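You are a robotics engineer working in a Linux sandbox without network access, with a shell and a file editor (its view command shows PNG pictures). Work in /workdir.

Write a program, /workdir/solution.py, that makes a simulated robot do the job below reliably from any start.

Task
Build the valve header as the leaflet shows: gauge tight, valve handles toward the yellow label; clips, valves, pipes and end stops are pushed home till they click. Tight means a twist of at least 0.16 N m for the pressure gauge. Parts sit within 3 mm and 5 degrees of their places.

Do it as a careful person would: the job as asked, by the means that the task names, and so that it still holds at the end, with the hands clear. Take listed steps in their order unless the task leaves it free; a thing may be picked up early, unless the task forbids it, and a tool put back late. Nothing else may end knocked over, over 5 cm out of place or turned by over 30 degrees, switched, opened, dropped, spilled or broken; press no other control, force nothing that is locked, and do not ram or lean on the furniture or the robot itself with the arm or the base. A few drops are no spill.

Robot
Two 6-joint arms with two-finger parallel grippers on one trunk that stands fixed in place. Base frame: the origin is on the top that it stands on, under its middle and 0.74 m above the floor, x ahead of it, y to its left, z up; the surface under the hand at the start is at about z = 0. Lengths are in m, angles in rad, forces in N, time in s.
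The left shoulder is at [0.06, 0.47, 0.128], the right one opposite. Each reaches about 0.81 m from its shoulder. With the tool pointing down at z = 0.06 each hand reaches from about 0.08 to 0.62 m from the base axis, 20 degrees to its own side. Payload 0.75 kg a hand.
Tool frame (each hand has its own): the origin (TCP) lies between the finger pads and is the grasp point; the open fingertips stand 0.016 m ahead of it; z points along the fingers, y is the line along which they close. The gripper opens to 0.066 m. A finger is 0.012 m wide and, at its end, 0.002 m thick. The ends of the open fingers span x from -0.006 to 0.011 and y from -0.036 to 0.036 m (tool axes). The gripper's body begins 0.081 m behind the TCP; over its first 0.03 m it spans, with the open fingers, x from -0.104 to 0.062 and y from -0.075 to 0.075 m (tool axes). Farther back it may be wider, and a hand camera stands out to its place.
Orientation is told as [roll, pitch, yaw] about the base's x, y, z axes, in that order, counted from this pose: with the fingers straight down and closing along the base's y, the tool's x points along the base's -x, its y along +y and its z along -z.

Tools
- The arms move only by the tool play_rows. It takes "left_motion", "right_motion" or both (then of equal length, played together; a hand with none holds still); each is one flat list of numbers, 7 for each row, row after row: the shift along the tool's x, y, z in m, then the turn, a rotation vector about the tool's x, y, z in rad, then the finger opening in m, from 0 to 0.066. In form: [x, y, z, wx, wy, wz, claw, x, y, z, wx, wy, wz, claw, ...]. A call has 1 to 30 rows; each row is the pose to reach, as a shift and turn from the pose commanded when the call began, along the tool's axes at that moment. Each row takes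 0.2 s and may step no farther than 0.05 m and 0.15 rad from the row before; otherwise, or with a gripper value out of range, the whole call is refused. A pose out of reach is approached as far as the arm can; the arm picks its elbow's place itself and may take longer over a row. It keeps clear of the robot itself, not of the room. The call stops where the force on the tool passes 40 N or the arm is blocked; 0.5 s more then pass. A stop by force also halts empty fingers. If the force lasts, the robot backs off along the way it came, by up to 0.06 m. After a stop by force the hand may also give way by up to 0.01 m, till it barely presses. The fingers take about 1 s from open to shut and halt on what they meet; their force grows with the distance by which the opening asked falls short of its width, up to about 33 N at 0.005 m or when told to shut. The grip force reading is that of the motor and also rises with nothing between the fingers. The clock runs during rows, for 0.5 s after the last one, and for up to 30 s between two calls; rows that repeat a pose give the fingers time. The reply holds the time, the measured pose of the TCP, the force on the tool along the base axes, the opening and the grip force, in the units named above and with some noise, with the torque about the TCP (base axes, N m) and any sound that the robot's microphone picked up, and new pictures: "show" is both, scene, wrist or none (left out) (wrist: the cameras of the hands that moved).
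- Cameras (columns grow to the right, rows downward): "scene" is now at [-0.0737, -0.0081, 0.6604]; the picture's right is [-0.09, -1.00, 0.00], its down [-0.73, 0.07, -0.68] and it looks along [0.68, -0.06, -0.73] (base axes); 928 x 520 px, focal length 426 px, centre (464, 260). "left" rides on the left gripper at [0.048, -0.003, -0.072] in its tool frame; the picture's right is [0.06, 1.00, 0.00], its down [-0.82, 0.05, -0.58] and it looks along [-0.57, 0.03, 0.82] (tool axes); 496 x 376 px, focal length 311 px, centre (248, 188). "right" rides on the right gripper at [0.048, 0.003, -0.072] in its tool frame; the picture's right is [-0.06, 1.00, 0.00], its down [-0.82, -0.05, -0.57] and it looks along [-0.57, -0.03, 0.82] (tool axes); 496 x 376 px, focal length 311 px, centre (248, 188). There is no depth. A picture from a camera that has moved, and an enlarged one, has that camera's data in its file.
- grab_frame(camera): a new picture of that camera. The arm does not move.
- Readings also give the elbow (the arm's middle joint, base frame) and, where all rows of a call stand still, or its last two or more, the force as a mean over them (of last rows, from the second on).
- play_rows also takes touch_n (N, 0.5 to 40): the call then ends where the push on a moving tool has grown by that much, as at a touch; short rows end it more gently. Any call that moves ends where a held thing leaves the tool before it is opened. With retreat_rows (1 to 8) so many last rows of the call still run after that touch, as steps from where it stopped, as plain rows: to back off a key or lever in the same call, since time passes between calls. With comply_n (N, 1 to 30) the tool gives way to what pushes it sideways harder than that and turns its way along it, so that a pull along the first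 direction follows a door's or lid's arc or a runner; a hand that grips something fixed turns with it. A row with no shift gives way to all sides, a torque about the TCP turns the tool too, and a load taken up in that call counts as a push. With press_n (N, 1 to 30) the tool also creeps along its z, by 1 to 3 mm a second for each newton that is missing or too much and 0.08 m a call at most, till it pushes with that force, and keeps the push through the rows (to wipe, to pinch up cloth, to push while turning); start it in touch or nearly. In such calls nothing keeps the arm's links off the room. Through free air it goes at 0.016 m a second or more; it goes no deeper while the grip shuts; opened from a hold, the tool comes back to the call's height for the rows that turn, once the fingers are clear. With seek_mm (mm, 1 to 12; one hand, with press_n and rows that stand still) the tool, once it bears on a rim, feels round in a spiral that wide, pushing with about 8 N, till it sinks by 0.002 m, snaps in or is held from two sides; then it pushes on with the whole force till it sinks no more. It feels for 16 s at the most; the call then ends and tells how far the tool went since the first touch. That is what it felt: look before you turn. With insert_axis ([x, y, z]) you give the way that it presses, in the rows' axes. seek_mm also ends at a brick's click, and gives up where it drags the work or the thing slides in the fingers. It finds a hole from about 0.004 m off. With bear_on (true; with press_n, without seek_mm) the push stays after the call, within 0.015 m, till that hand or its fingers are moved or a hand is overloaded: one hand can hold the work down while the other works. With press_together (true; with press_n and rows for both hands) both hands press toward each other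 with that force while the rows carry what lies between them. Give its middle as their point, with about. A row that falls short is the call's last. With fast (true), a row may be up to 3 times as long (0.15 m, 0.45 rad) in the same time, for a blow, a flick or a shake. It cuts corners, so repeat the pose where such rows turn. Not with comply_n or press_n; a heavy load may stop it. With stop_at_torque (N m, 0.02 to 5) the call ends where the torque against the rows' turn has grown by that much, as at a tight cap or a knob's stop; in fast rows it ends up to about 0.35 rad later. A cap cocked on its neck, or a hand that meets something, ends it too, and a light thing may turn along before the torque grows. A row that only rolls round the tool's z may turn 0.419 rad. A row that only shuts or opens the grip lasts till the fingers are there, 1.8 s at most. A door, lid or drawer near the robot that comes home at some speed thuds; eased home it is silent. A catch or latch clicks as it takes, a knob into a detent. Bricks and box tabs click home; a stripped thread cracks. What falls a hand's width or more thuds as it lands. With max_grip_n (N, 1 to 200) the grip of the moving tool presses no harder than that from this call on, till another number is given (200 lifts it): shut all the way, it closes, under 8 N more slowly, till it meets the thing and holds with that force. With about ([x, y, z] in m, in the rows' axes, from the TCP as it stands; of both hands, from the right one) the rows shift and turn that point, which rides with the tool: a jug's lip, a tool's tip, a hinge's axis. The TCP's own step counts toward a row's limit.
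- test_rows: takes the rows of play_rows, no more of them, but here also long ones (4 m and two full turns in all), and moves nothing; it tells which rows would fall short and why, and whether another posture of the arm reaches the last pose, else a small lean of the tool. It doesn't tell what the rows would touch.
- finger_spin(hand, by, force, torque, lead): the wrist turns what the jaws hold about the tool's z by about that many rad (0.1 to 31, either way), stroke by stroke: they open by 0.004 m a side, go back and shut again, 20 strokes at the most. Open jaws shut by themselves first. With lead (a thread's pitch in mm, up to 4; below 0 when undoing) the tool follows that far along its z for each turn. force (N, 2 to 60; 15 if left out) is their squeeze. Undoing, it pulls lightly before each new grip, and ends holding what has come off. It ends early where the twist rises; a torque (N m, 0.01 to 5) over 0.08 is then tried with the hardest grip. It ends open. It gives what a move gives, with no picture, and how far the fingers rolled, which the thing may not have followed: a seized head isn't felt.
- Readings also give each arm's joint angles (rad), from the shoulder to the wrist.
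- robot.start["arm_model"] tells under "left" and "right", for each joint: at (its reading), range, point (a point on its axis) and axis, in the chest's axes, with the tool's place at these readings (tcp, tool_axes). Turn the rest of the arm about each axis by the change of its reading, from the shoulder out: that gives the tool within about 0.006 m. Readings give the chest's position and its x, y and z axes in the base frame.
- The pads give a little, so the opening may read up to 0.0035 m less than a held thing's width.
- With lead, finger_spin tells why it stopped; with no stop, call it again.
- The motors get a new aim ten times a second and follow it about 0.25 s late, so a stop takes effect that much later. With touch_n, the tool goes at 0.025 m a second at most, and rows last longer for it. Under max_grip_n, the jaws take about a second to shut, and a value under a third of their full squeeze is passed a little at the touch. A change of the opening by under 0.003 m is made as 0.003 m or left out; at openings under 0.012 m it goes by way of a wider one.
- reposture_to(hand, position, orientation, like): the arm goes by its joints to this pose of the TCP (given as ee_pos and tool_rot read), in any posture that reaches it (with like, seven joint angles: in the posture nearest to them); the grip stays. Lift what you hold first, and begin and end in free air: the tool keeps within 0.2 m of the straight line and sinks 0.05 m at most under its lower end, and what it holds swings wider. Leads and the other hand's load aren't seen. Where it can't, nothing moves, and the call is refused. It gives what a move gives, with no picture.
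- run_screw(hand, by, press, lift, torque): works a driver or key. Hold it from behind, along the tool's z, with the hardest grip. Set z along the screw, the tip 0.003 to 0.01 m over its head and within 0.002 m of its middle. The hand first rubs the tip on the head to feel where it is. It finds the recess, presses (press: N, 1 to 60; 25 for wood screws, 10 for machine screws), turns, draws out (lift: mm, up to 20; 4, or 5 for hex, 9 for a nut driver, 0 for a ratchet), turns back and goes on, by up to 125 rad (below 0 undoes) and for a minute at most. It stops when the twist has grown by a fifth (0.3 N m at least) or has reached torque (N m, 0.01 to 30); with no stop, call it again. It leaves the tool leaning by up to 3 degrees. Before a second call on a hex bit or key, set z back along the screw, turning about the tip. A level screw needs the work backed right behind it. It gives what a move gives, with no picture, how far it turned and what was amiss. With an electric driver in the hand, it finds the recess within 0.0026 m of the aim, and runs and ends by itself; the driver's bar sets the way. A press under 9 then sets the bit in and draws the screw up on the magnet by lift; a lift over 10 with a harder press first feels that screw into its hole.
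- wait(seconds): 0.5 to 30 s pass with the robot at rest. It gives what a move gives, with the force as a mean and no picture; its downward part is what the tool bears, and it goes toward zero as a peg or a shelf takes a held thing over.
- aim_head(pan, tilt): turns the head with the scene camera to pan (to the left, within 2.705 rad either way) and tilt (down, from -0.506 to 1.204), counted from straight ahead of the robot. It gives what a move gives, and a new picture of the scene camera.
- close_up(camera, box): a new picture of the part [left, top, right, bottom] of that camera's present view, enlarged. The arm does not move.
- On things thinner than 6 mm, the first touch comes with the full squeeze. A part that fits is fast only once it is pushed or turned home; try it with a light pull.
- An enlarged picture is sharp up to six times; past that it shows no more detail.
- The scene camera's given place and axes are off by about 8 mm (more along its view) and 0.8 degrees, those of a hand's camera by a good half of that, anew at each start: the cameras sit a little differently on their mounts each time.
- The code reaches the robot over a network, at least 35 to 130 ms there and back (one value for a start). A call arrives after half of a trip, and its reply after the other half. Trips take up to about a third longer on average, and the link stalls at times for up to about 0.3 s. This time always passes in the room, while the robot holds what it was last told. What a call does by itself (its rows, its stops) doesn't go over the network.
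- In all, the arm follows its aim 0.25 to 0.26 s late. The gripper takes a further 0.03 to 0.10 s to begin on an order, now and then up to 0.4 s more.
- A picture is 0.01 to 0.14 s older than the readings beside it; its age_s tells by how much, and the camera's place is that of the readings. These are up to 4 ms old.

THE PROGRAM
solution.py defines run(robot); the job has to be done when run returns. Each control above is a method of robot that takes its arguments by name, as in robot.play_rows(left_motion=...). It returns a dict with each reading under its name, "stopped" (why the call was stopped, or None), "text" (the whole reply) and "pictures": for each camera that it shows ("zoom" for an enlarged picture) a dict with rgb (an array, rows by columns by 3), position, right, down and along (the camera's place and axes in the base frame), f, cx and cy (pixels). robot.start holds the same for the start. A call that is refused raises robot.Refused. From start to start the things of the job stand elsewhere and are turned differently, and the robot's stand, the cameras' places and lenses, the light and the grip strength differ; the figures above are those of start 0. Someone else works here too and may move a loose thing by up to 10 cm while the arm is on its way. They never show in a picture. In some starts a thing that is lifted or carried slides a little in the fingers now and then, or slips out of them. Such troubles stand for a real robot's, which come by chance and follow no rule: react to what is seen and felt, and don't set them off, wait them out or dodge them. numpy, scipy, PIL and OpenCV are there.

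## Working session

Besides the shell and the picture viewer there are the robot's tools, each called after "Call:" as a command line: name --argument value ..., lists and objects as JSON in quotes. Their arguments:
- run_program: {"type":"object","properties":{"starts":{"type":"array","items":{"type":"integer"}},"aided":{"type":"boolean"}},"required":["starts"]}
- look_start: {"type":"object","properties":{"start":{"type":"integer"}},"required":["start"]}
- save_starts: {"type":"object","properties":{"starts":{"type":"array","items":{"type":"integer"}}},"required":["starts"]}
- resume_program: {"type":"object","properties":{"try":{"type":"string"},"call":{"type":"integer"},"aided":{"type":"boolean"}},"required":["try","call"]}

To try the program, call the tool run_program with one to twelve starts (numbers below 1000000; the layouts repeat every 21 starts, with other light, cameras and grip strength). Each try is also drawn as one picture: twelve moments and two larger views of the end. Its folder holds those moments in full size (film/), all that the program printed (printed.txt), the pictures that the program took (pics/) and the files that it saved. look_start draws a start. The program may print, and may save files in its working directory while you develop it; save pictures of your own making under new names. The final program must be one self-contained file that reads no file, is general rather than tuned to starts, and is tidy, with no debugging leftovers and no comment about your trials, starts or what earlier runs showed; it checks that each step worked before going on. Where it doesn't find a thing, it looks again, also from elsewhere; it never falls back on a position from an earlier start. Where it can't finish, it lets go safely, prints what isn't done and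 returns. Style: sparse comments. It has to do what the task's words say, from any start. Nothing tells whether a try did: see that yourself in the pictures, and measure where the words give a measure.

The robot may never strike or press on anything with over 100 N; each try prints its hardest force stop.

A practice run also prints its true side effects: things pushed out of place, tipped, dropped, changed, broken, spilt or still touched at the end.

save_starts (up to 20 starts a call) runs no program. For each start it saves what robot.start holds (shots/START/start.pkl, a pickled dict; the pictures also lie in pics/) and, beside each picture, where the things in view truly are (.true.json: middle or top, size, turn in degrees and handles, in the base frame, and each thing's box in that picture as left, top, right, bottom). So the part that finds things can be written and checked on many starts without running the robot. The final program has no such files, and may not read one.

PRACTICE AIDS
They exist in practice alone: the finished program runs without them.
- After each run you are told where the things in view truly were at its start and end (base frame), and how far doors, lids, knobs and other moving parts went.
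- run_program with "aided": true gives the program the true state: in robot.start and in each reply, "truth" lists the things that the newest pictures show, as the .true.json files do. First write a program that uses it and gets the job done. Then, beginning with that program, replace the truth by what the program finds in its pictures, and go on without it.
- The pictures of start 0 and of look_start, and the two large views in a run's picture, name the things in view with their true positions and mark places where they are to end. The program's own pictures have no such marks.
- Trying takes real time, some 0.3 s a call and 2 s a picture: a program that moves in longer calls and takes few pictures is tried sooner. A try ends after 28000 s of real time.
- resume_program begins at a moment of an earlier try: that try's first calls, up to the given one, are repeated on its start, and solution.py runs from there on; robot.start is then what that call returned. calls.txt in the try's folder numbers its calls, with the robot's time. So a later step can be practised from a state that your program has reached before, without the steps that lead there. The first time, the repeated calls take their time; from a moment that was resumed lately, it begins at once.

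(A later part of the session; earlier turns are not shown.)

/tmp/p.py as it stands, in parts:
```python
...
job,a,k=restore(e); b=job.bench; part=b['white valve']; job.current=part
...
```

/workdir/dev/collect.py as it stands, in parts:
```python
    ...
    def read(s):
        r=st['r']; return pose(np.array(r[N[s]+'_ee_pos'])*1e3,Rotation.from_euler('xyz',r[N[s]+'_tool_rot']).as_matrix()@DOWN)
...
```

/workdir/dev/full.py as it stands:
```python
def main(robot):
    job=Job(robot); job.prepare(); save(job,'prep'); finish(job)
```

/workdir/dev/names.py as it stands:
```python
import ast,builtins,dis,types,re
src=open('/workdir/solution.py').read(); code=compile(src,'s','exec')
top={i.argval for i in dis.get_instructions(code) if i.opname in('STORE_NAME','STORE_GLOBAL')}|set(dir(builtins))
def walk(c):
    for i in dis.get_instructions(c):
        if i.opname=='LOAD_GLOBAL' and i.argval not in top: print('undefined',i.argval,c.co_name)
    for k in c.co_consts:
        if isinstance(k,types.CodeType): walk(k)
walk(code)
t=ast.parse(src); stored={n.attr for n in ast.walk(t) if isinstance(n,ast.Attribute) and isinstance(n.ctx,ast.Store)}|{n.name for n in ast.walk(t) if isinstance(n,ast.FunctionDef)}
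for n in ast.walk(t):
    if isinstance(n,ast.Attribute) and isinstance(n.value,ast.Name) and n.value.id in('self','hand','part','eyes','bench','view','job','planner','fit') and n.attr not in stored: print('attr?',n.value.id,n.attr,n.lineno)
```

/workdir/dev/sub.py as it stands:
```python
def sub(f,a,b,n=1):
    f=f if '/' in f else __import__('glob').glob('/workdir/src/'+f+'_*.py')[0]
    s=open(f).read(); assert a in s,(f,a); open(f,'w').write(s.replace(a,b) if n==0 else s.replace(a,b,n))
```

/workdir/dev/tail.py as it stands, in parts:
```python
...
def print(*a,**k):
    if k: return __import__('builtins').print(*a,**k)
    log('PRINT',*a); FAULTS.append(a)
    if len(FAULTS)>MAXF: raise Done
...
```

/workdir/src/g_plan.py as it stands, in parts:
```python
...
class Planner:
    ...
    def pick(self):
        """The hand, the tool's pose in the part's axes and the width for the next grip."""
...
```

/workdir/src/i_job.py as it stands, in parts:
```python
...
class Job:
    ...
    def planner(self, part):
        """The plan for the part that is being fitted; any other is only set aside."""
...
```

```bash
cd /workdir && grep -E "plan blue valve| put " runs/041_start42/log.txt | tail -6 | cut -c1-170; grep -h "w 62" runs/0[34]*/log.txt | cut -c1-150; grep -l "w 62" runs/0[34]*/log.txt; cat /tmp/layout.txt | sed 's/|rp.*|rs/|rs/' | cut -c1-300
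```

```text
[269] plan blue valve right w 62.0 firm False cost 19.2 z [  0.2  -0.1 -10. ] at [ 292.5 -194.    11.6] 4s
[279]  put False [ 417.2 -265.9   26. ] z [ 1.4  0.8 -9.9] 5s
[287] plan blue valve right w 37.3 firm True cost 10.3 z [ 3.  -5.3 -7.9] at [ 400.7 -239.5   25.3] 3s
[297]  put False [ 381.9 -359.5    0. ] z [-4.2  6.7 -6.1] 4s
[305] plan blue valve right w 37.3 firm True cost 1.6 z [-0.1 -6.  -8. ] at [ 379.6 -359.6   31.8] 0s
[315]  put True [418.6  84.3  74. ] z [ 1.6  5.9 -7.9] 0s
[383] plan blue valve right w 62.0 firm False cost 19.3 z [  0.2  -0.1 -10. ] at [ 286.  -201.9   11.6] 4s
[450] plan white valve right w 62.0 firm False cost 24.4 z [ 2.6  6.2 -7.4] at [619.2 -67.5  26. ] 4s
[790] plan red valve right w 62.0 firm False cost 18.4 z [ -0.1   0.4 -10. ] at [ 461.3 -301.8   25.8] 3s
[384] plan white valve right w 62.0 firm False cost 20.2 z [ 5.   0.1 -8.7] at [ 626.5 -174.5   25.8] 3s
[287] plan blue valve right w 62.0 firm False cost 19.3 z [ -0.2   0.4 -10. ] at [ 394.  -194.8   25.8] 4s
[400] plan red valve right w 62.0 firm False cost 18.4 z [ -0.1   0.4 -10. ] at [ 461.5 -301.9   25.8] 4s
[342] plan white valve right w 62.0 firm False cost 20.1 z [ 4.9  0.  -8.7] at [ 626.9 -174.6   25.7] 4s
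[269] plan blue valve right w 62.0 firm False cost 19.2 z [  0.2  -0.1 -10. ] at [ 292.5 -194.    11.6] 4s
[338] plan white valve right w 62.0 firm False cost 24.9 z [ 2.6  6.3 -7.3] at [623.  -56.   25.9] 4s
runs/035_start0/log.txt
runs/039_start45/log.txt
runs/039_start50/log.txt
runs/040_start44/log.txt
runs/040_start45/log.txt
runs/040_start50/log.txt
runs/041_start42/log.txt
0 my50 |he 4:[601]l16(z141 to 425 50)/45/1.6 |fc 0:l45/11/1.6 |sc 3:r45/0/1.0 |ga 0:l22/0/1.2 |bv FAIL(no grip b)[ 297. -197.   11.] |wv 18:r24>r37/38/1.3 |rv 2:r37/68/1.8 |rs 1:r24/34/1.2 |ws 1:l24/34/1.2 |bs 4:r24/39/0.7 65s
1 my-50 |he 17:[627]r16>(z236 to 543 -479)[473]r25(z117 to 425 -50)/23/1.3 |fc 11:l30>l45/11/1.2 |sc 0:r45/0/1.5 |ga 11:l50>l50/56/1.5 |bv 1:r37/53/1.5 |wv 2:r37/60/1.9 |rv 1:r37/53/1.9 |rs 0:r24/11/1.2 |ws 3:l24/45/1.0 |bs 1:r24/34/1.2 62s
2 my50 |he 10:[598]l16(z144 to 425 50)/45/1.6 |fc 3:l45/23/1.7 |sc 1:r45/23/1.4 |ga 2:l50/56/1.9 |bv 5:r24/75/1.5 |wv 13:r24>r37/45/1.4 |rv 0:r37/23/1.2 |rs 24:r24>r24/34/1.2 |ws 1:l24/34/1.2 |bs 4:r24/39/0.7 71s
3 my-50 |he 19:[614]r16>(z237 to 537 -481)[502]r16(z238 to 425 -50)/23/1.4 |fc 1:l45/0/1.0 |sc 0:r45/0/1.4 |ga 16:l50>l50/45/1.4 |bv 15:r37>r37/53/1.7 |wv 2:r37/60/1.9 |rv 4:r24/83/2.1 |rs 0:r24/11/1.2 |ws 4:l24/39/0.8 |bs 12:r24>r24/51/1.4 75s
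4 my50 |he 8:[630]l16(z141 to 425 50)/45/1.6 |fc 0:l45/0/1.4 |sc 9:r20>r45/11/1.2 |ga 9:l50>l50/56/1.9 |bv 2:r37/53/1.3 |wv 6:r24/75/1.7 |rv 16:r37>r37/68/1.8 |rs 1:r24/34/1.2 |ws 1:l24/34/1.2 |bs 2:r24/68/1.0 70s
5 my50 |he FAIL(no grip b)[575.  47.  30.] |fc 0:l45/0/1.5 |sc 0:r45/11/1.2 |ga 9:l50/34/1.7 |bv 2:r37/53/1.3 |wv 2:r37/45/1.4 |rv 8:r37>r37/68/1.8 |rs 11:r24>r24/51/1.5 |ws 1:l24/34/1.2 |bs 4:r24/39/0.7 73s
6 my-50 |he 17:[611]r16>(z217 to 543 -481)[473]r25(z259 to 425 -50)/23/1.3 |fc 0:l45/11/1.2 |sc 0:r45/0/1.4 |ga 3:l50/56/1.5 |bv 13:r24>r37/53/1.7 |wv 7:r24/75/2.0 |rv 14:r24>r37/53/1.9 |rs 0:r24/11/1.2 |ws 4:l24/39/0.8 |bs 1:r24/34/1.2 65s
7 my50 |he 15:[649]l16(z145 to 425 50)/45/1.5 |fc 4:l45/34/1.8 |sc 13:r45/56/1.7 |ga 0:l22/0/1.2 |bv 2:r37/53/1.3 |wv 2:r37/45/1.4 |rv 2:r37/68/1.8 |rs 6:r24/90/1.5 |ws 1:l24/34/1.2 |bs 4:r24/39/0.7 61s
8 my50 |he 4:[601]l16(z141 to 425 50)/45/1.6 |fc 8:l20>l45/0/1.4 |sc 0:r45/11/1.2 |ga 2:l50/56/1.9 |bv 7:r37>r37/53/1.3 |wv 7:r37/38/1.3 |rv 2:r37/68/1.8 |rs 1:r24/34/1.2 |ws 1:l24/34/1.2 |bs 5:r24/39/0.7 68s
9 my50 |he 4:[601]l16(z141 to 425 50)/45/1.6 |fc 0:l45/0/1.4 |sc 16:r45/56/1.7 |ga 6:l50/69/2.2 |bv 15:r24>r37/53/1.3 |wv 5:r24/75/1.7 |rv 9:r37>r37/68/1.8 |rs 12:r24/45/1.3 |ws 1:l24/34/1.2 |bs 4:r24/39/0.7 69s
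10 my50 |he 26:[628]l16>(z234 to 543 480)[462]l16(z225 to 425 50)/45/1.6 |fc 8:l20>l45/0/1.4 |sc 0:r45/11/1.2 |ga 9:l50>l50/60/1.7 |bv 7:r37>r37/53/1.3 |wv 3:r37/60/1.6 |rv 2:r37/68/1.8 |rs 1:r24/34/1.2 |ws 1:l24/34/1.2 |bs 4:r24/68/1.0 71s
11 my50 |he 4:[601]l16(z141 to 425 50)/45/1.6 |fc 0:l45/11/1.6 |sc 12:r20>r45/11/1.2 |ga 9:l50>l50/45/1.8 |bv 3:r37/60/1.4 |wv 7:r37>r37/60/1.6 |rv 2:r37/68/1.8 |rs 1:r24/34/1.2 |ws 1:l24/34/1.2 |bs 4:r24/39/0.7 65s
12 my-50 |he 29:[644]r16>(z117 to 537 -480)[502]r16(z242 to 425 -50)/23/1.4 |fc 1:l45/23/1.4 |sc 0:r45/11/1.6 |ga 11:l50>l50/45/1.4 |bv 2:r37/53/1.7 |wv 4:r24/75/2.0 |rv 4:r24/83/2.1 |rs 1:r24/23/1.3 |ws 3:l24/45/1.0 |bs 1:r24/34/1.2 56s
13 my50 |he 13:[622]r16(z144 to 425 50)/56/1.4 |fc 0:l45/11/1.6 |sc 0:r45/11/1.2 |ga 8:l50>l50/60/2.1 |bv 2:r37/53/1.3 |wv 18:r24>r37/38/1.3 |rv 2:r37/68/1.8 |rs 1:r24/34/1.2 |ws 1:l24/34/1.2 |bs 4:r24/39/0.7 60s
14 my50 |he 8:[598]l16(z144 to 425 50)/45/1.5 |fc 16:l30>l45/0/1.4 |sc 0:r45/11/1.2 |ga 8:l50>l50/45/1.8 |bv 5:r24/75/1.5 |wv 4:r37/60/1.6 |rv 14:r37>r37/68/1.8 |rs 1:r24/34/1.1 |ws 1:l24/34/1.2 |bs 4:r24/39/0.7 67s
15 my0 |he 16:[631]l16(z143 to 425 0)/45/1.4 |fc 2:l45/11/1.4 |sc 0:r45/0/1.3 |ga 5:l50/50/1.3 |bv 7:r37>r37/53/1.5 |wv 9:r37>r37/53/1.7 |rv 7:r37>r37/60/1.9 |rs 1:r24/23/1.2 |ws 1:l24/39/1.1 |bs 3:r24/34/0.9 63s
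16 my50 |he 9:[636]l16(z140 to 425 50)/45/1.6 |fc 10:l30>l45/0/1.4 |sc 0:r45/11/1.2 |ga 8:l50>l50/60/2.1 |bv 13:r37>r37/53/1.3 |wv 5:r37/60/1.6 |rv 6:r37/68/1.8 |rs 1:r24/39/1.3 |ws 1:l24/34/1.2 |bs 4:r24/39/0.7 64s
17 my-50 |he 23:[598]r16>(z175 to 543 -481)[473]r25(z259 to 425 -50)/23/1.3 |fc 1:l45/23/1.4 |sc 0:r45/0/1.4 |ga 2:l50/56/1.5 |bv 7:r37>r37/53/1.7 |wv 3:r37/53/1.8 |rv 1:r37/53/1.9 |rs 1:r24/34/1.5 |ws 3:l24/45/1.0 |bs 1:r24/34/1.2 61s
18 my0 |he 7:[600]r16(z139 to 425 0)/45/1.6 |fc 1:l45/11/1.4 |sc 1:r45/23/1.6 |ga 0:l22/11/1.2 |bv 2:r37/53/1.3 |wv 2:r37/53/1.7 |rv 4:r37/75/2.0 |rs 3:r24/17/1.1 |ws 1:l24/39/1.1 |bs 2:r24/39/1.1 55s
19 my50 |he 3:[601]l25(z119 to 425 50)/34/1.4 |fc 0:l45/0/1.4 |sc 3:r45/23/1.4 |ga 8:l50>l50/45/1.8 |bv 2:r37/53/1.3 |wv 17:r24>r37/30/1.1 |rv 2:r37/68/1.8 |rs 1:r24/34/1.2 |ws 1:l24/34/1.2 |bs 2:r24/68/1.0 66s
20 my50 |he 14:[594]l16>(z276 to 537 480)[482]l25(z231 to 425 50)/23/1.3 |fc 0:l45/11/1.6 |sc 2:r45/23/1.4 |ga 2:l50/56/1.9 |bv 11:r24/83/1.5 |wv 2:r37/45/1.4 |rv 2:r37/68/1.8 |rs 1:r24/34/1.2 |ws 1:l24/34/1.2 |bs 12:r24>r24/73/1.1 76s
```

```bash
cd /workdir && ls && cat mk.sh && wc -l src/*.py && cat src/g_plan.py
```

```text
__pycache__
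dev
mk.sh
pics
runs
shots
solution.py
src
start0
view
#!/bin/bash
cd /workdir; cat src/*.py "$@" > solution.py
python3 dev/names.py
   231 src/a_geom.py
   142 src/b_parts.py
   265 src/c_vision.py
   121 src/d_arm.py
   205 src/e_bench.py
   275 src/f_hand.py
   347 src/g_plan.py
   241 src/h_eyes.py
   468 src/i_job.py
  2295 total


# ---------------------------------------------------------------- grips and plans

PAD, TIP = np.array([3., 0, 7]), np.array([3., 0, 15])
BACK, SPARE, SNUG = 55., 12., 7.
REGRIP = 6.
# how far over its seat a part meets the rim
DEPTH = {'header': 26., 'clip': 7.5, 'gauge': 6., 'valve': 16.5, 'pipe': 18.5, 'stop': 15.5}


class Grips:
    """Tool poses in a part's axes, as kinds by twins, with their widths and costs; firm ones will do to fit it."""

    def __init__(self, part):
        rows = []
        for centre, across, width, cost, firm, *shallow in self.pinches(part):
            along = unit(np.cross(across, -Z if abs(across[2]) < .9 else X))
            base = np.c_[along, across, np.cross(along, across)]
            for pitch in np.arange(-180, 180, 7.5 if part.kind == 'valve' else 5.625 if part.round else 11.25):
                for flip in (0, PI)[:1 if part.round and abs(across[2]) < .9 else 2]:
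                    R = base @ rot(pitch * DEG * Y) @ rot(flip * Z)
                    rows.append((pose(centre - R @ (PAD + sum(shallow) * Z), R), width, cost, firm))
        T, self.width, self.cost, self.firm = (np.array(a) for a in zip(*rows))
        free = np.ones(len(T), bool)
        for back in (0, 8, 18, 32):
            P = hand_points(T @ pose(-back * Z), np.minimum(self.width + SPARE, OPEN))
            free &= (part.shape.distance(P.reshape(-1, 3)).min(0).reshape(len(T), -1) - HAND[:, 4] - WARY[:len(HAND)] / 2).min(1) > .3
        faces = np.array([(x, s, 15 - b, .1 * b + 1.3) for b in (-2, 2, 6, 12, 20, 30) for s in (-1, 1)
                          for x in np.linspace(-3.5 - .36 * b, 9.5 + .25 * b, 5)])
        P = np.tile(faces[:, :3], (len(T), 1, 1))
        P[..., 1] *= self.width[:, None] / 2 + faces[:, 3]
        P = P @ np.swapaxes(T[:, :3, :3], 1, 2) + T[:, None, :3, 3]
        free &= part.shape.distance(P.reshape(-1, 3)).min(0).reshape(len(T), -1).min(1) > 0
        self.width, self.cost, self.firm = self.width[free], self.cost[free], self.firm[free]
        self.T = part.twins @ T[free, None]

    @staticmethod
    def pinches(part):
        p = lambda *v: np.array(v, float)
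        if part.kind == 'header':
            yield from ((p(0, y, 1), X, 25.4, 0, True) for y in (-5,))
            yield from ((p(0, -23, 27.5), heading(a * DEG), 15.8, 3, True) for a in range(0, 180, 15))
        elif part.kind == 'clip':
            yield p(0, 0, 12), X, 45, 0, True
            yield p(0, 0, 15), Y, 20, 1.5, False
            yield from ((p(0, 0, z), X, 45, 2, False, 4) for z in (5, 9))
            yield from ((p(0, 0, 15), heading((90 + a) * DEG), 20 + .65 * abs(a), 2 + abs(a) / 10, False) for a in (-32, -16, 16, 32))
        elif part.kind == 'gauge':
            yield p(.8, 0, 45), Y, 50, 0, True
            yield p(.8, 0, 50), X, 22.5, 0, True
            yield from ((p(.8, 0, 45), rot(a * DEG * X) @ Y, 50, abs(a) / 30, True) for a in (-50, -25, 25, 50))
            yield from ((p(0, 0, 8), heading(a * DEG), 21.4, 4, False) for a in (60, 90, 120))
        elif part.kind == 'valve':
            yield from ((p(0, 0, 31) + 6.6 * heading(a * DEG), heading(a * DEG), 37.3, 0, True) for a in (-16.3, 0, 16.3))
            yield from ((p(0, 0, z), Y, 23, .5, True) for z in (24, 38))
            yield from ((p(0, 0, z), heading(a * DEG), 24, 2.5, z > 31) for z in (6, 55) for a in range(15, 180, 30))
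            yield from ((p(0, 0, z), heading(a * DEG), 24, 4, False, 4) for z in (7, 54) for a in (-42, -9, 9, 42))
        elif part.kind == 'pipe':
            yield from ((p(0, 0, z), Y, 16, cost, True) for z, cost in ((55, 0), (70, .3)))
        else:
            yield from ((p(0, 0, z), Y, 24, cost, True) for z, cost in ((12.5, 0), (8, .5)))
            yield p(0, 0, 11), Z, 22, 2, False
            yield p(0, 0, 16), Y, 24, 3, False, 4


def clearance(obstacles, P, radii, reach=25.):
    """Least gap between balls (poses by balls by 3) and the obstacles or the table, for each pose."""
    least = np.minimum(P[..., 2] - radii, reach)
    lo, hi = obstacles.hulls().min(1), obstacles.hulls().max(1)
    flat, r = P.reshape(-1, 3), np.broadcast_to(radii, P.shape[:-1]).ravel()
    least = least.ravel()
    pad = (r + reach)[:, None]
    upper, lower = flat + pad, flat - pad
    for k in np.flatnonzero((lo < upper.max(0)).all(1) & (hi > lower.min(0)).all(1)):
        i = np.flatnonzero(upper[:, 1] > lo[k, 1])
        i = i[(lower[i] < hi[k]).all(1) & (upper[i] > lo[k]).all(1)]
        if len(i):
            least[i] = np.minimum(least[i], obstacles.only([k]).distance(flat[i])[0] - r[i])
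    return least.reshape(P.shape[:-1]).min(-1)


def lift_of(part):
    return max(DEPTH[part.kind] + 12, 22)


def free_spots(bench, part):
    """A level spot with room for a part in each zone of the table."""
    tall = bench.shape(part)
    tall = tall.only(tall.hulls()[..., 2].max(1) > BOARD_TOP + 3)
    spots = np.array([(x, y, 0.) for x in np.arange(300, 601, 20) for y in np.arange(-480, 481, 20)])
    spots[:, 2] = [bench.ground(p) for p in spots]
    margin = min(part.radius, 40) + 22
    level = [all(bench.ground(p + margin * heading(a)) == p[2] for a in np.arange(8) * PI / 4) for p in spots]
    space = tall.distance(spots + 12 * Z).min(0)
    merit = np.where(level & (space > margin - 5) & (spots[:, 2] <= BOARD_TOP), np.minimum(space, 75), -np.inf)
    merit -= ramp(np.hypot(spots[:, 0] - 60, np.abs(spots[:, 1]) - 470), 480, 720) * 25
    if part.T is not None:
        merit -= np.linalg.norm(spots - part.centre(), axis=1) / 40
    zone = np.digitize(spots[:, 1], [-330, -170, -50, 50, 170, 330]) + 7 * ((spots[:, 0] < MIDDLE[0]) & (np.abs(spots[:, 1]) < 330))
    best = [np.where(zone == z, merit, -np.inf) for z in np.unique(zone)]
    return [spots[m.argmax()] for m in best if m.max() > -np.inf]


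def free_drags(bench, part):
    """Shifts along rays, and whether a part can be slid so far over what it lies on."""
    near, skin = bench.shape(part), apply(part.T, part.skin[::2])
    near = near.only(near.hulls()[..., 2].max(1) > skin[:, 2].min() + 3).near(part.centre(), part.radius + 170)
    least = max(min(8, near.distance(skin).min(initial=9) - .5), 1) if skin[:, 2].min() < BOARD_TOP + 10 else np.inf
    shifts = np.array([np.outer(range(0, 161, 8), heading(a)) for a in np.arange(0, 2 * PI, PI / 18)])
    free = np.zeros(shifts.shape[:2], bool)
    for ray, ok in zip(shifts, free):
        for i, v in enumerate(ray):
            if i and (near.distance(skin + v).min(initial=9) < least or bench.ground(part.centre() + v) != bench.ground(part.centre())):
                break
            ok[i] = True
    return shifts, free


class Planner:
    """Finds the grips, and the places to put a part down between them, that bring it to a goal."""

    def __init__(self, bench, hands, part, goals, extra=()):
        self.bench, self.hands, self.part = bench, hands, part
        self.obstacles = bench.shape(part)
        self.grips = part.grips = getattr(part, 'grips', None) or Grips(part)
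        self.goals, self.extra = goals, list(extra)
        self.finish = np.min([self.table(T, True) for T in goals], 0) + np.where(self.grips.firm, 0, np.inf)
        self.places = None
        self.own = np.array([self.grips.cost + 2 * self.alike(hand, self.grips.T, part.used).max(1) for hand in hands])

    @staticmethod
    def alike(hand, tools, earlier):
        """How often the hand has been at about each of these poses before."""
        near = lambda T: np.linalg.norm((tools - T)[..., :3, :] / [1, 1, 1, 40], axis=(-1, -2))
        return sum((np.exp(-(near(T) / .5) ** 2) for side, T in earlier if side == hand.side), np.zeros(tools.shape[:-2]))

    def rate(self, hand, tools, widths, exact, level=0., first=False, look=False, margin=0.):
        """Cost of holding the part, and of coming and going, with each of these tool poses."""
        cost = np.full(len(tools), np.inf)
        i = np.flatnonzero(tools[:, 2, 2] < .3)
        poses = np.array([tools[i], tools[i] @ pose(-BACK * Z), pose(lift_of(self.part) * Z) @ tools[i]])
        q, room = hand.solve(poses)
        room = np.where(np.abs(q - q[0]).max((0, 2)) < 1, room.min(0), -1)
        if self.part.weight > HEAVY:
            room = np.minimum(room - .15 * (not look), (hand.loaded_reach + 160 * first - stretch(hand.side, tools[i, :3, 3])) / 150)
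            room = np.minimum(room, q[::2, :, 2].min(0) - BENT + .4 * first)
        keep = np.flatnonzero(room > 0)
        opening = np.minimum(widths[i[keep]] + SNUG, OPEN)
        gaps = (hand_points(poses[0, keep], opening)[..., 2] - (RADII + WARY)[:len(HAND)]).min(1, initial=99) - level
        keep, opening, gaps = keep[gaps > -1], opening[gaps > -1], gaps[gaps > -1]
        if exact and len(keep):
            path = np.array([q[0, keep] + s * (q[n, keep] - q[0, keep]) for n, s in ((1, 0), (1, .2), (1, .5), (1, 1), (2, 1))])
            gaps = clearance(self.obstacles, hand.points(path, opening), RADII + WARY, 6).min(0)
        i, room, lean = i[keep], room[keep], np.arccos(-tools[i[keep], 2, 2])
        tight = 2 * ramp(gaps, 3, 0) + 6 * ramp(gaps, 0, -2)
        cost[i] = np.where(gaps > -2, tight + 4 * ramp(room, .4, 0) ** 2 + margin * ramp(room, .14, .04) + .7 * lean ** 2, np.inf)
        cost[i] += 4 * ramp(q[0, keep, 2], .85, .35) ** 2
        if look:
            cost += 4 * ramp(tools[:, 2, :3] @ hand.lens[:3, 2], -.65, -.1)
        else:
            cost[i] += 3 * ramp(q[0, keep, 2], 1.15, .7)
        return cost

    def costs(self, hand, T, exact, first=False, look=True):
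        g = self.grips
        level = 0 if exact else apply(T, self.part.skin)[:, 2].min()
        tools, widths = (T @ g.T).reshape(-1, 4, 4), np.repeat(g.width, g.T.shape[1])
        return self.rate(hand, tools, widths, exact, level, first, look, 4 if look else 8).reshape(g.T.shape[:2])

    def table(self, T, exact, look=False):
        return np.array([self.costs(hand, T, exact, False, look).min(1) for hand in self.hands])

    def free_places(self):
        part, out = self.part, list(self.extra)
        tall = self.obstacles.only(self.obstacles.hulls()[..., 2].max(1) > BOARD_TOP + 3)
        for spot in free_spots(self.bench, part):
            for rest in part.lying(15 if part.kind in ('valve', 'header') else 30, True):
                T = shifted(rest, spot)
                stays = rest[2, 2] > .9 or part.kind != 'header'
                if stays and tall.distance(apply(T, part.skin[::3])).min() > 8 and not self.bench.straddles(part, T):
                    out.append(T)
        return out

    def survey_places(self):
        if self.places is None:
            self.places = self.free_places()
            self.exact = np.zeros(len(self.places), bool)
            self.tables = np.array([self.table(T, False) for T in self.places]).reshape(-1, *self.finish.shape)
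            self.toll = REGRIP + np.array([self.risk(T) for T in self.places])

    def risk(self, T):
        """What speaks against leaving the part like this: it may roll, topple or catch."""
        part, upright = self.part, abs(T[2, 2]) > .9
        if part.kind == 'clip':
            return 12 if abs(T[2, 0]) > .9 else 0 if upright else 2
        return 3 * (part.round and not upright) + 1.5 * (upright and part.radius > 30) + 6 * (part.foot(T) > RAISED)

    def onward(self):
        """The cost from each place on, and from each grip on."""
        held = self.finish + self.own
        lying = np.full(len(self.places), np.inf)
        for _ in range(3 * bool(self.places)):
            lying = (self.tables + held).min((1, 2)) + self.toll
            held = np.minimum(self.finish, (self.tables + lying[:, None, None]).min(0)) + self.own
        return lying, held

    def confirmed(self, place, lying, held):
        """Checks the places of the best plan from this place on for obstacles; true if all had been checked."""
        for _ in range(4):
            if not self.exact[place]:
                self.tables[place], self.exact[place] = self.table(self.places[place], True), True
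                return False
            h, c = np.unravel_index((self.tables[place] + held).argmin(), held.shape)
            via = self.tables[:, h, c] + lying
            if self.finish[h, c] <= via.min():
                break
            place = via.argmin()
        return True

    def drag(self, hand, tool, width):
        """The shift by which a heavy part is best slid toward the shoulder before it is lifted."""
        shifts, free = self.drags
        q, room = hand.solve(np.array([shifted(tool, v) for v in shifts[free]]))
        gaps = clearance(self.obstacles, hand.points(q, width), RADII + WARY, 1)
        ok = free.copy()
        ok[free] = (room > min(room[0], .1) - .02) & (gaps > gaps[0] - 1)
        v = shifts[np.logical_and.accumulate(ok, 1)]
        return v[(np.maximum(stretch(hand.side, tool[:3, 3] + v), hand.loaded_reach - 55) + .15 * np.linalg.norm(v, axis=1)).argmin()]

    def pick(self):
        """The hand, the tool's pose in the part's axes and the width for the next grip."""
        g, part = self.grips, self.part
        first = np.array([self.costs(hand, part.T, True, True) for hand in self.hands])
        if part.weight > HEAVY:
            self.drags = free_drags(self.bench, part)
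            for h, c, t in np.argwhere(np.isfinite(first)):
                hand, tool = self.hands[h], part.T @ g.T[c, t]
                over = stretch(hand.side, tool[:3, 3] + self.drag(hand, tool, g.width[c])) - hand.loaded_reach
                first[h, c, t] += 8 * ramp(over, -50, 0) if over < 0 else np.inf
        first += [2.5 * self.alike(hand, part.T @ g.T, part.failed) for hand in self.hands]
        held = self.finish + self.own
        if (first.min(2) + held).min() > REGRIP + 1:
            self.survey_places()
            while self.places:
                lying, held = self.onward()
                h, c = np.unravel_index((first.min(2) + held).argmin(), held.shape)
                via = self.tables[:, h, c] + lying
                if self.finish[h, c] <= via.min() or self.confirmed(via.argmin(), lying, held):
                    break
        total = first + held[..., None]
        h, c, t = np.unravel_index(total.argmin(), total.shape)
        self.total = total.min()
        if not np.isfinite(self.total):
            raise Blocked(f'no grip brings the {part.name} to its place')
        return self.hands[h], g.T[c, t], g.width[c], g.firm[c]

    def put(self, hand, firm):
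        """Where to take the held part, as which twin, and whether that is a goal."""
        def best(T, exact):
            poses = T @ self.part.twins
            level = 0 if exact else apply(T, self.part.skin)[:, 2].min()
            cost = self.rate(hand, poses @ hand.grip, np.full(len(poses), hand.width), exact, level)
            cost += .1 * np.abs(hand.solve(poses @ hand.grip)[0] - hand.q).max(1)
            return cost.min(), T, self.part.twins[cost.argmin()]

        cost, *goal = min((best(T, True) for T in self.goals), key=lambda b: b[0])
        cost += 0 if firm else np.inf
        if cost > REGRIP + 2:
            self.survey_places()
            found = [best(T, False) for T in self.places]
            checked = set()
            while self.places:
                lying, held = self.onward()
                via = np.array([f[0] for f in found]) + np.minimum(lying, 80)
                i = int(via.argmin())
                if not via[i] < cost:
                    break
                if i not in checked:
                    found[i] = best(self.places[i], True)
                    checked.add(i)
                elif self.confirmed(i, lying, held):
                    return *found[i][1:], False
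        if not np.isfinite(cost):
            raise Trouble(f'no way on with the {self.part.name} as it is held')
        return *goal, True


def route(hand, goal, obstacles, opening):
    """Joint angles along a free way to the goal, arched as high as it needs to be."""
    def gaps(path):
        P, n = hand.points(path, opening), len(HAND)
        least = np.minimum(clearance(obstacles, P[:, :n], (RADII + WARY)[:n]), clearance(obstacles, P[:, n:], RADII[n:]))
        if hand.held is None:
            return least
        T = hand.pose(path) @ inv(hand.grip)
        P = hand.held.skin[::3] @ np.swapaxes(T[:, :3, :3], 1, 2) + T[:, None, :3, 3]
        return np.minimum(least, clearance(obstacles, P, 1.))

    def levelled(path):
        """Keeps a heavy part from tilting on the way."""
        T = hand.pose(path)
        ups = T[:, :3, :3] @ hand.grip[2, :3]
        want = ups[0] + np.outer(np.linspace(0, 1, len(path)), ups[-1] - ups[0])
        q, room = hand.solve(np.array([nudged(A, 0, swing(a, b)) for A, a, b in zip(T, ups, want)]))
        return q if room.min() > -.03 and np.abs(np.diff(q, axis=0)).max() < .5 else path

    def spaced(corners, step):
        fine = np.concatenate([np.linspace(a, b, 30, endpoint=False) for a, b in zip(corners, corners[1:])] + [corners[-1:]])
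        fine = levelled(fine) if heavy else fine
        P = hand.points(fine, opening)[:, [0, len(HAND) - 4, len(HAND) - 1]]
        way = np.r_[0, np.cumsum(np.linalg.norm(np.diff(P, axis=0), axis=-1).max(1) + 1e-6)]
        at = np.linspace(0, way[-1], int(way[-1] / step) + 2)
        return np.array([np.interp(at, way, joint) for joint in fine.T]).T, at

    def ways():
        yield [start, goal]
        heights = [hand.pose(q)[2, 3] for q in (start, goal)]
        for top in np.arange(min(heights) + 25, 380, 25):
            a, b = (hand.raised(q, max(top - z, 15)) for q, z in zip((start, goal), heights))
            yield [start, a, b, goal]
            yield [start, a, (a + b) / 2 - [0, .25, 0, 0, 0, 0], b, goal]
        for n in range(200):
            if best[1] > -3 - n / 25:
                return
            a, b = (hand.raised(q, RNG.uniform(20, 200)) for q in (start, goal))
            via = [a + s * (b - a) + RNG.normal(size=6) * [.2, .2, .2, .3, .3, .5] - [0, .2, 0, 0, 0, 0]
                   for s in ((.5,), (.15, .85))[n % 2]]
            yield [start, a, *np.clip(via, LOW + [0, 0, .77, 0, 0, 0], HIGH), b, goal]

    start, heavy = hand.q, hand.load > HEAVY
    ends = np.minimum(gaps(np.array([start, goal])).min(), 6) - 3
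    best = -np.inf, -np.inf, None
    for corners in ways():
        path, at = spaced(corners, 12)
        margin = (gaps(path) - np.minimum(ends + np.minimum(at, at[-1] - at) / 5, 16)).min()
        best = max(best, (min(margin, 0) - at[-1] / 100, margin, corners), key=lambda b: b[0])
        if margin > 0:
            break
    path, _ = spaced(best[2], 8)
    if best[1] < -8 and gaps(path).min() < 0:
        raise Trouble('no free way')
    at, i = [], 0
    while i < len(path) - 1:
        i += int(np.clip(1 + min(i, len(path) - 1 - i) / 2.5, 1, 2 if heavy else 5 if hand.held is None else 4))
        at.append(min(i, len(path) - 1))
    return path[at]
```

```bash
cd /workdir && cat /tmp/p.py; cat dev/layout.py; grep -n "62" /tmp/src040/g_plan.py
```

```text
exec(open('/workdir/dev/rep.py').read())
e=[e for e in episodes('041_start42') if e['name']=='survey' and e['n']<=338][-1]
job,a,k=restore(e); b=job.bench; part=b['white valve']; job.current=part
for h in job.hands: h.held=None
def show(tag):
    P=job.planner(part); g=P.grips
    first=np.array([P.costs(h,part.T,True,True) for h in job.hands])[...,0]
    print(tag,'n',np.isfinite(first).sum(1))
    for h,c in sorted(np.argwhere(np.isfinite(first)),key=lambda i:first[tuple(i)])[:14]:
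        T=part.T@g.T[c,0]; print('  ',h,'w',g.width[c],'cost %.1f'%first[h,c],'z',T[:3,2],'y',T[:3,1],'pad',apply(g.T[c,0],PAD))
show('now')
for n in ():
    b[n].T=None; show('without '+n)
g=job.planner(part).grips
print({round(w,1):int((g.width==w).sum()) for w in np.unique(g.width)})
T=part.T@g.T[:,0]; print(part.T)
for h in job.hands:
    q,room=h.solve(T); ok=(room>0)&(T[:,2,2]<0)
    for i in np.flatnonzero(ok&(np.abs(T[:,2,1])<.6)&(h.side==1)):
        P=h.points(q[i][None],g.width[i]+SNUG); ob=b.shape(part)
        d=ob.distance(P[0]).min(0)-RADII-WARY
        print(h.name,g.cost[i],apply(g.T[i,0],PAD).round(),T[i,2,1].round(2),T[i,:3,2],'room %.2f'%room[i],'gap %.1f ball %d'%(d.min(),d.argmin()),P[0,d.argmin()].round())
exec(open("/workdir/dev/util.py").read())
class FakeRobot:
    def __init__(s,st): s.start=pickle.load(open(f'/workdir/shots/{st}/start.pkl','rb'))
def alltruth(st):
    out={}
    for k in (st,st+21):
        if k<40:
            for c in ('scene','left','right'):
                for t in json.load(open(f'/workdir/shots/{k}/pics/000_{c}.true.json'))['things']:
                    out[t['name'],round(t['centre'][0],2) if 'clip' in t['name'] else 0,round(t['centre'][1],1) if 'clip' in t['name'] else 0]=t
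    return list(out.values())
def bench_of(st):
    b=Bench(); tr=alltruth(st); get=lambda n:[t for t in tr if n in t['name']]
    C=lambda t:np.array(t['centre'])*1e3
    my=C(get('header mount')[0])[1]; M=b.board=b.mount=pose([425,my,14]); t=get('leaflet')[0]
    b.clutter=[TRAY.at(M@pose([-125,445,-14])),LEAFLET.at(pose(C(t)*[1,1,0],rot(Z*(t['yaw']-90)*DEG)))]
    clips=get('clip')
    for p in b.parts:
        t=clips.pop() if p.kind=='clip' and clips else ([x for x in get(p.kind) if (p.colour or '') in x['name'] and (p.kind!='header' or 'brass' in x['name'])]+[None])[0]
        if t is None or (p.kind=='clip' and 'clip' not in t['name']): print('missing',st,p.name); continue
        yaw,tilt=t['yaw']*DEG,t['tilt']*DEG; R=rot(Z*yaw)
        if p.kind=='header': R=rot(Z*(yaw-PI/2)); mid=[0,-9,8.5]
        elif p.kind=='clip': R=rot(Z*(yaw+PI/2)); mid=[0,0,9.5]
        elif p.kind=='pipe': mid=[0,0,42.5]
        elif p.kind=='stop': R=R@rot(X*tilt); mid=[0,0,11]
        elif p.kind=='gauge': mid=[0,0,35]; R=frame(heading(yaw-PI/2),-Z) if t['tilt']>45 else rot(Z*(yaw-PI/2))
        else:
            mid=[6.6,0,31]; R=rot(Z*(yaw-PI/2))
            if t['tilt']>45:
                a=heading(yaw+PI/2); a=a*np.sin(tilt)+Z*abs(np.cos(tilt))*np.sign(a[0]); R=frame(a,heading(yaw)-.29*Z)
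        p.T=pose(C(t)-R@mid,R)
        if p.kind!='pipe': p.T=b.settled(p,p.T,-Z)
    return b
def make_job(st):
    job=Job(FakeRobot(st)); job.bench=job.eyes.bench=bench_of(st)
    for h in job.hands: h.q=h.solve(park_pose(h.side))[0]
    return job
if __name__=='__main__':
  for st in map(int,sys.argv[1:]):
    job=make_job(st); b=job.bench; line=f'{st} my{b.mount[1,3]:.0f}'; t0=time.time()
    for n in ORDER[:int(__import__('os').environ.get('N',13))]:
        p=job.current=b[n]; gs=job.goals(p); line+=' |'+(n[0]+n.split()[-1][0] if ' ' in n else n[:2]); done=False
        try:
            if p.T is None: raise Trouble('?')
            for k in range(5):
                pl=job.planner(p); h,G,w,firm=pl.pick()
                if k==0: line+=f' {pl.total:.0f}:'
                h.q=route(h,h.solve(p.T@G@pose(-BACK*Z))[0],b.shape(),w+SPARE)[-1]
                h.grip,h.width,h.held=G,w,p; h.q=h.solve(p.T@G)[0]; h.follow=lambda path,*a,h=h,**k:setattr(h,'q',path[-1]); h.q=h.solve(shifted(p.T@G,pl.drag(h,p.T@G,w) if p.weight>3 else 0))[0]; p.T=h.pose()@inv(G); h.load=p.weight
                if p.weight>3: line+='[%.0f]'%stretch(h.side,h.pose()[:3,3])
                h.q=h.solve(shifted(p.T@G,Z*lift_of(p)))[0]
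                T,twin,done=pl.put(h,firm); G=h.grip=twin@G; line+=f'{h.name[0]}{w:.0f}'+('' if done else '>')
                path=route(h,h.solve(shifted(T@G,Z*lift_of(p)))[0],b.shape(p),w); h.load=0
                if p.weight>3: line+='(z%.0f to %.0f %.0f)'%(h.pose(path)[:,2,3].max(),*T[:2,3])
                if done: line+='/%.0f/%.1f'%(np.degrees(np.arccos(-(T@G)[2,2])),h.solve(T@G)[0][2])
                p.T=T; h.held=None; h.q=h.solve(T@G@pose(-BACK*Z))[0]
                if done: break
        except Trouble as e:
            line+=' FAIL('+str(e)[:9]+')'+(str(p.centre().round()) if p.T is not None else '')
            for h in job.hands: h.held=None; h.q=h.solve(park_pose(h.side))[0]
        if not done: p.T=gs[0]
        p.home=True
    print(line,f'{time.time()-t0:.0f}s',flush=True)
20:            for pitch in np.arange(-180, 180, 7.5 if part.kind == 'valve' else 5.625 if part.round else 11.25):
58:            yield p(0, 0, 31), Z, 62, 4, False
```

```bash
cd /workdir && python3 - <<'E'
exec(open('dev/sub.py').read())
sub('g',"""for z in (7, 54) for a in (-42, -9, 9, 42))
""","""for z in (7, 54) for a in (-42, -9, 9, 42))
            yield p(0, 0, 31), Z, 62, 9, False
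""")
E
./mk.sh dev/tail.py dev/full.py; cat >> /tmp/p.py <<'E'
print('PICK', job.planner(part).pick()[1:])
E
(python3 /tmp/p.py | grep -A6 -E "^now|PICK" | cut -c1-160) ; (N=7 python3 dev/layout.py 0 13 & N=7 python3 dev/layout.py 19 2; wait)
```

```text
now n [ 0 18]
   1 w 24.0 cost 4.4 z [ 0.4   0.28 -0.87] y [-0.32 -0.85 -0.42] pad [-2.59  2.87  5.96]
   1 w 24.0 cost 4.4 z [ 0.4   0.28 -0.87] y [0.32 0.85 0.42] pad [-2.59  2.87  5.96]
   1 w 24.0 cost 5.0 z [ 0.61  0.16 -0.77] y [-0.32 -0.85 -0.42] pad [-2.32  2.57 52.  ]
   1 w 24.0 cost 5.1 z [ 0.51  0.22 -0.83] y [0.32 0.85 0.42] pad [-2.47  2.75  5.47]
   1 w 62.0 cost 5.4 z [ 0.29  0.72 -0.64] y [-0.93  0.36 -0.02] pad [ 0.  0. 31.]
   1 w 62.0 cost 5.5 z [ 0.26  0.63 -0.73] y [-0.93  0.36 -0.02] pad [ 0.  0. 31.]
--
PICK (array([[-0.17, -0.74,  0.65, -6.59],
       [ 0.19, -0.67, -0.72,  7.32],
       [ 0.97,  0.  ,  0.26,  1.26],
       [ 0.  ,  0.  ,  0.  ,  1.  ]]), np.float64(24.0), np.False_)
19 my50 |he 3:[601]l25(z119 to 425 50)/34/1.4 |fc 0:l45/0/1.4 |sc 3:r45/23/1.4 |ga 8:l50>l50/45/1.8 |bv 2:r37/53/1.3 |wv 17:r62>r37/45/1.4 |rv 2:r37/68/1.8 22s
0 my50 |he 4:[601]l16(z141 to 425 50)/45/1.6 |fc 0:l45/11/1.6 |sc 3:r45/0/1.0 |ga 0:l22/0/1.2 |bv 16:r62>r37/53/1.3 |wv 18:r24>r37/38/1.3 |rv 2:r37/68/1.8 24s
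2 my50 |he 10:[598]l16(z144 to 425 50)/45/1.6 |fc 3:l45/23/1.7 |sc 1:r45/23/1.4 |ga 2:l50/56/1.9 |bv 5:r24/75/1.5 |wv 13:r24>r37/45/1.4 |rv 0:r37/23/1.2 19s
13 my50 |he 13:[622]r16(z144 to 425 50)/56/1.4 |fc 0:l45/11/1.6 |sc 0:r45/11/1.2 |ga 8:l50>l50/60/2.1 |bv 2:r37/53/1.3 |wv 17:r62>r37/53/1.5 |rv 2:r37/68/1.8 20s
```

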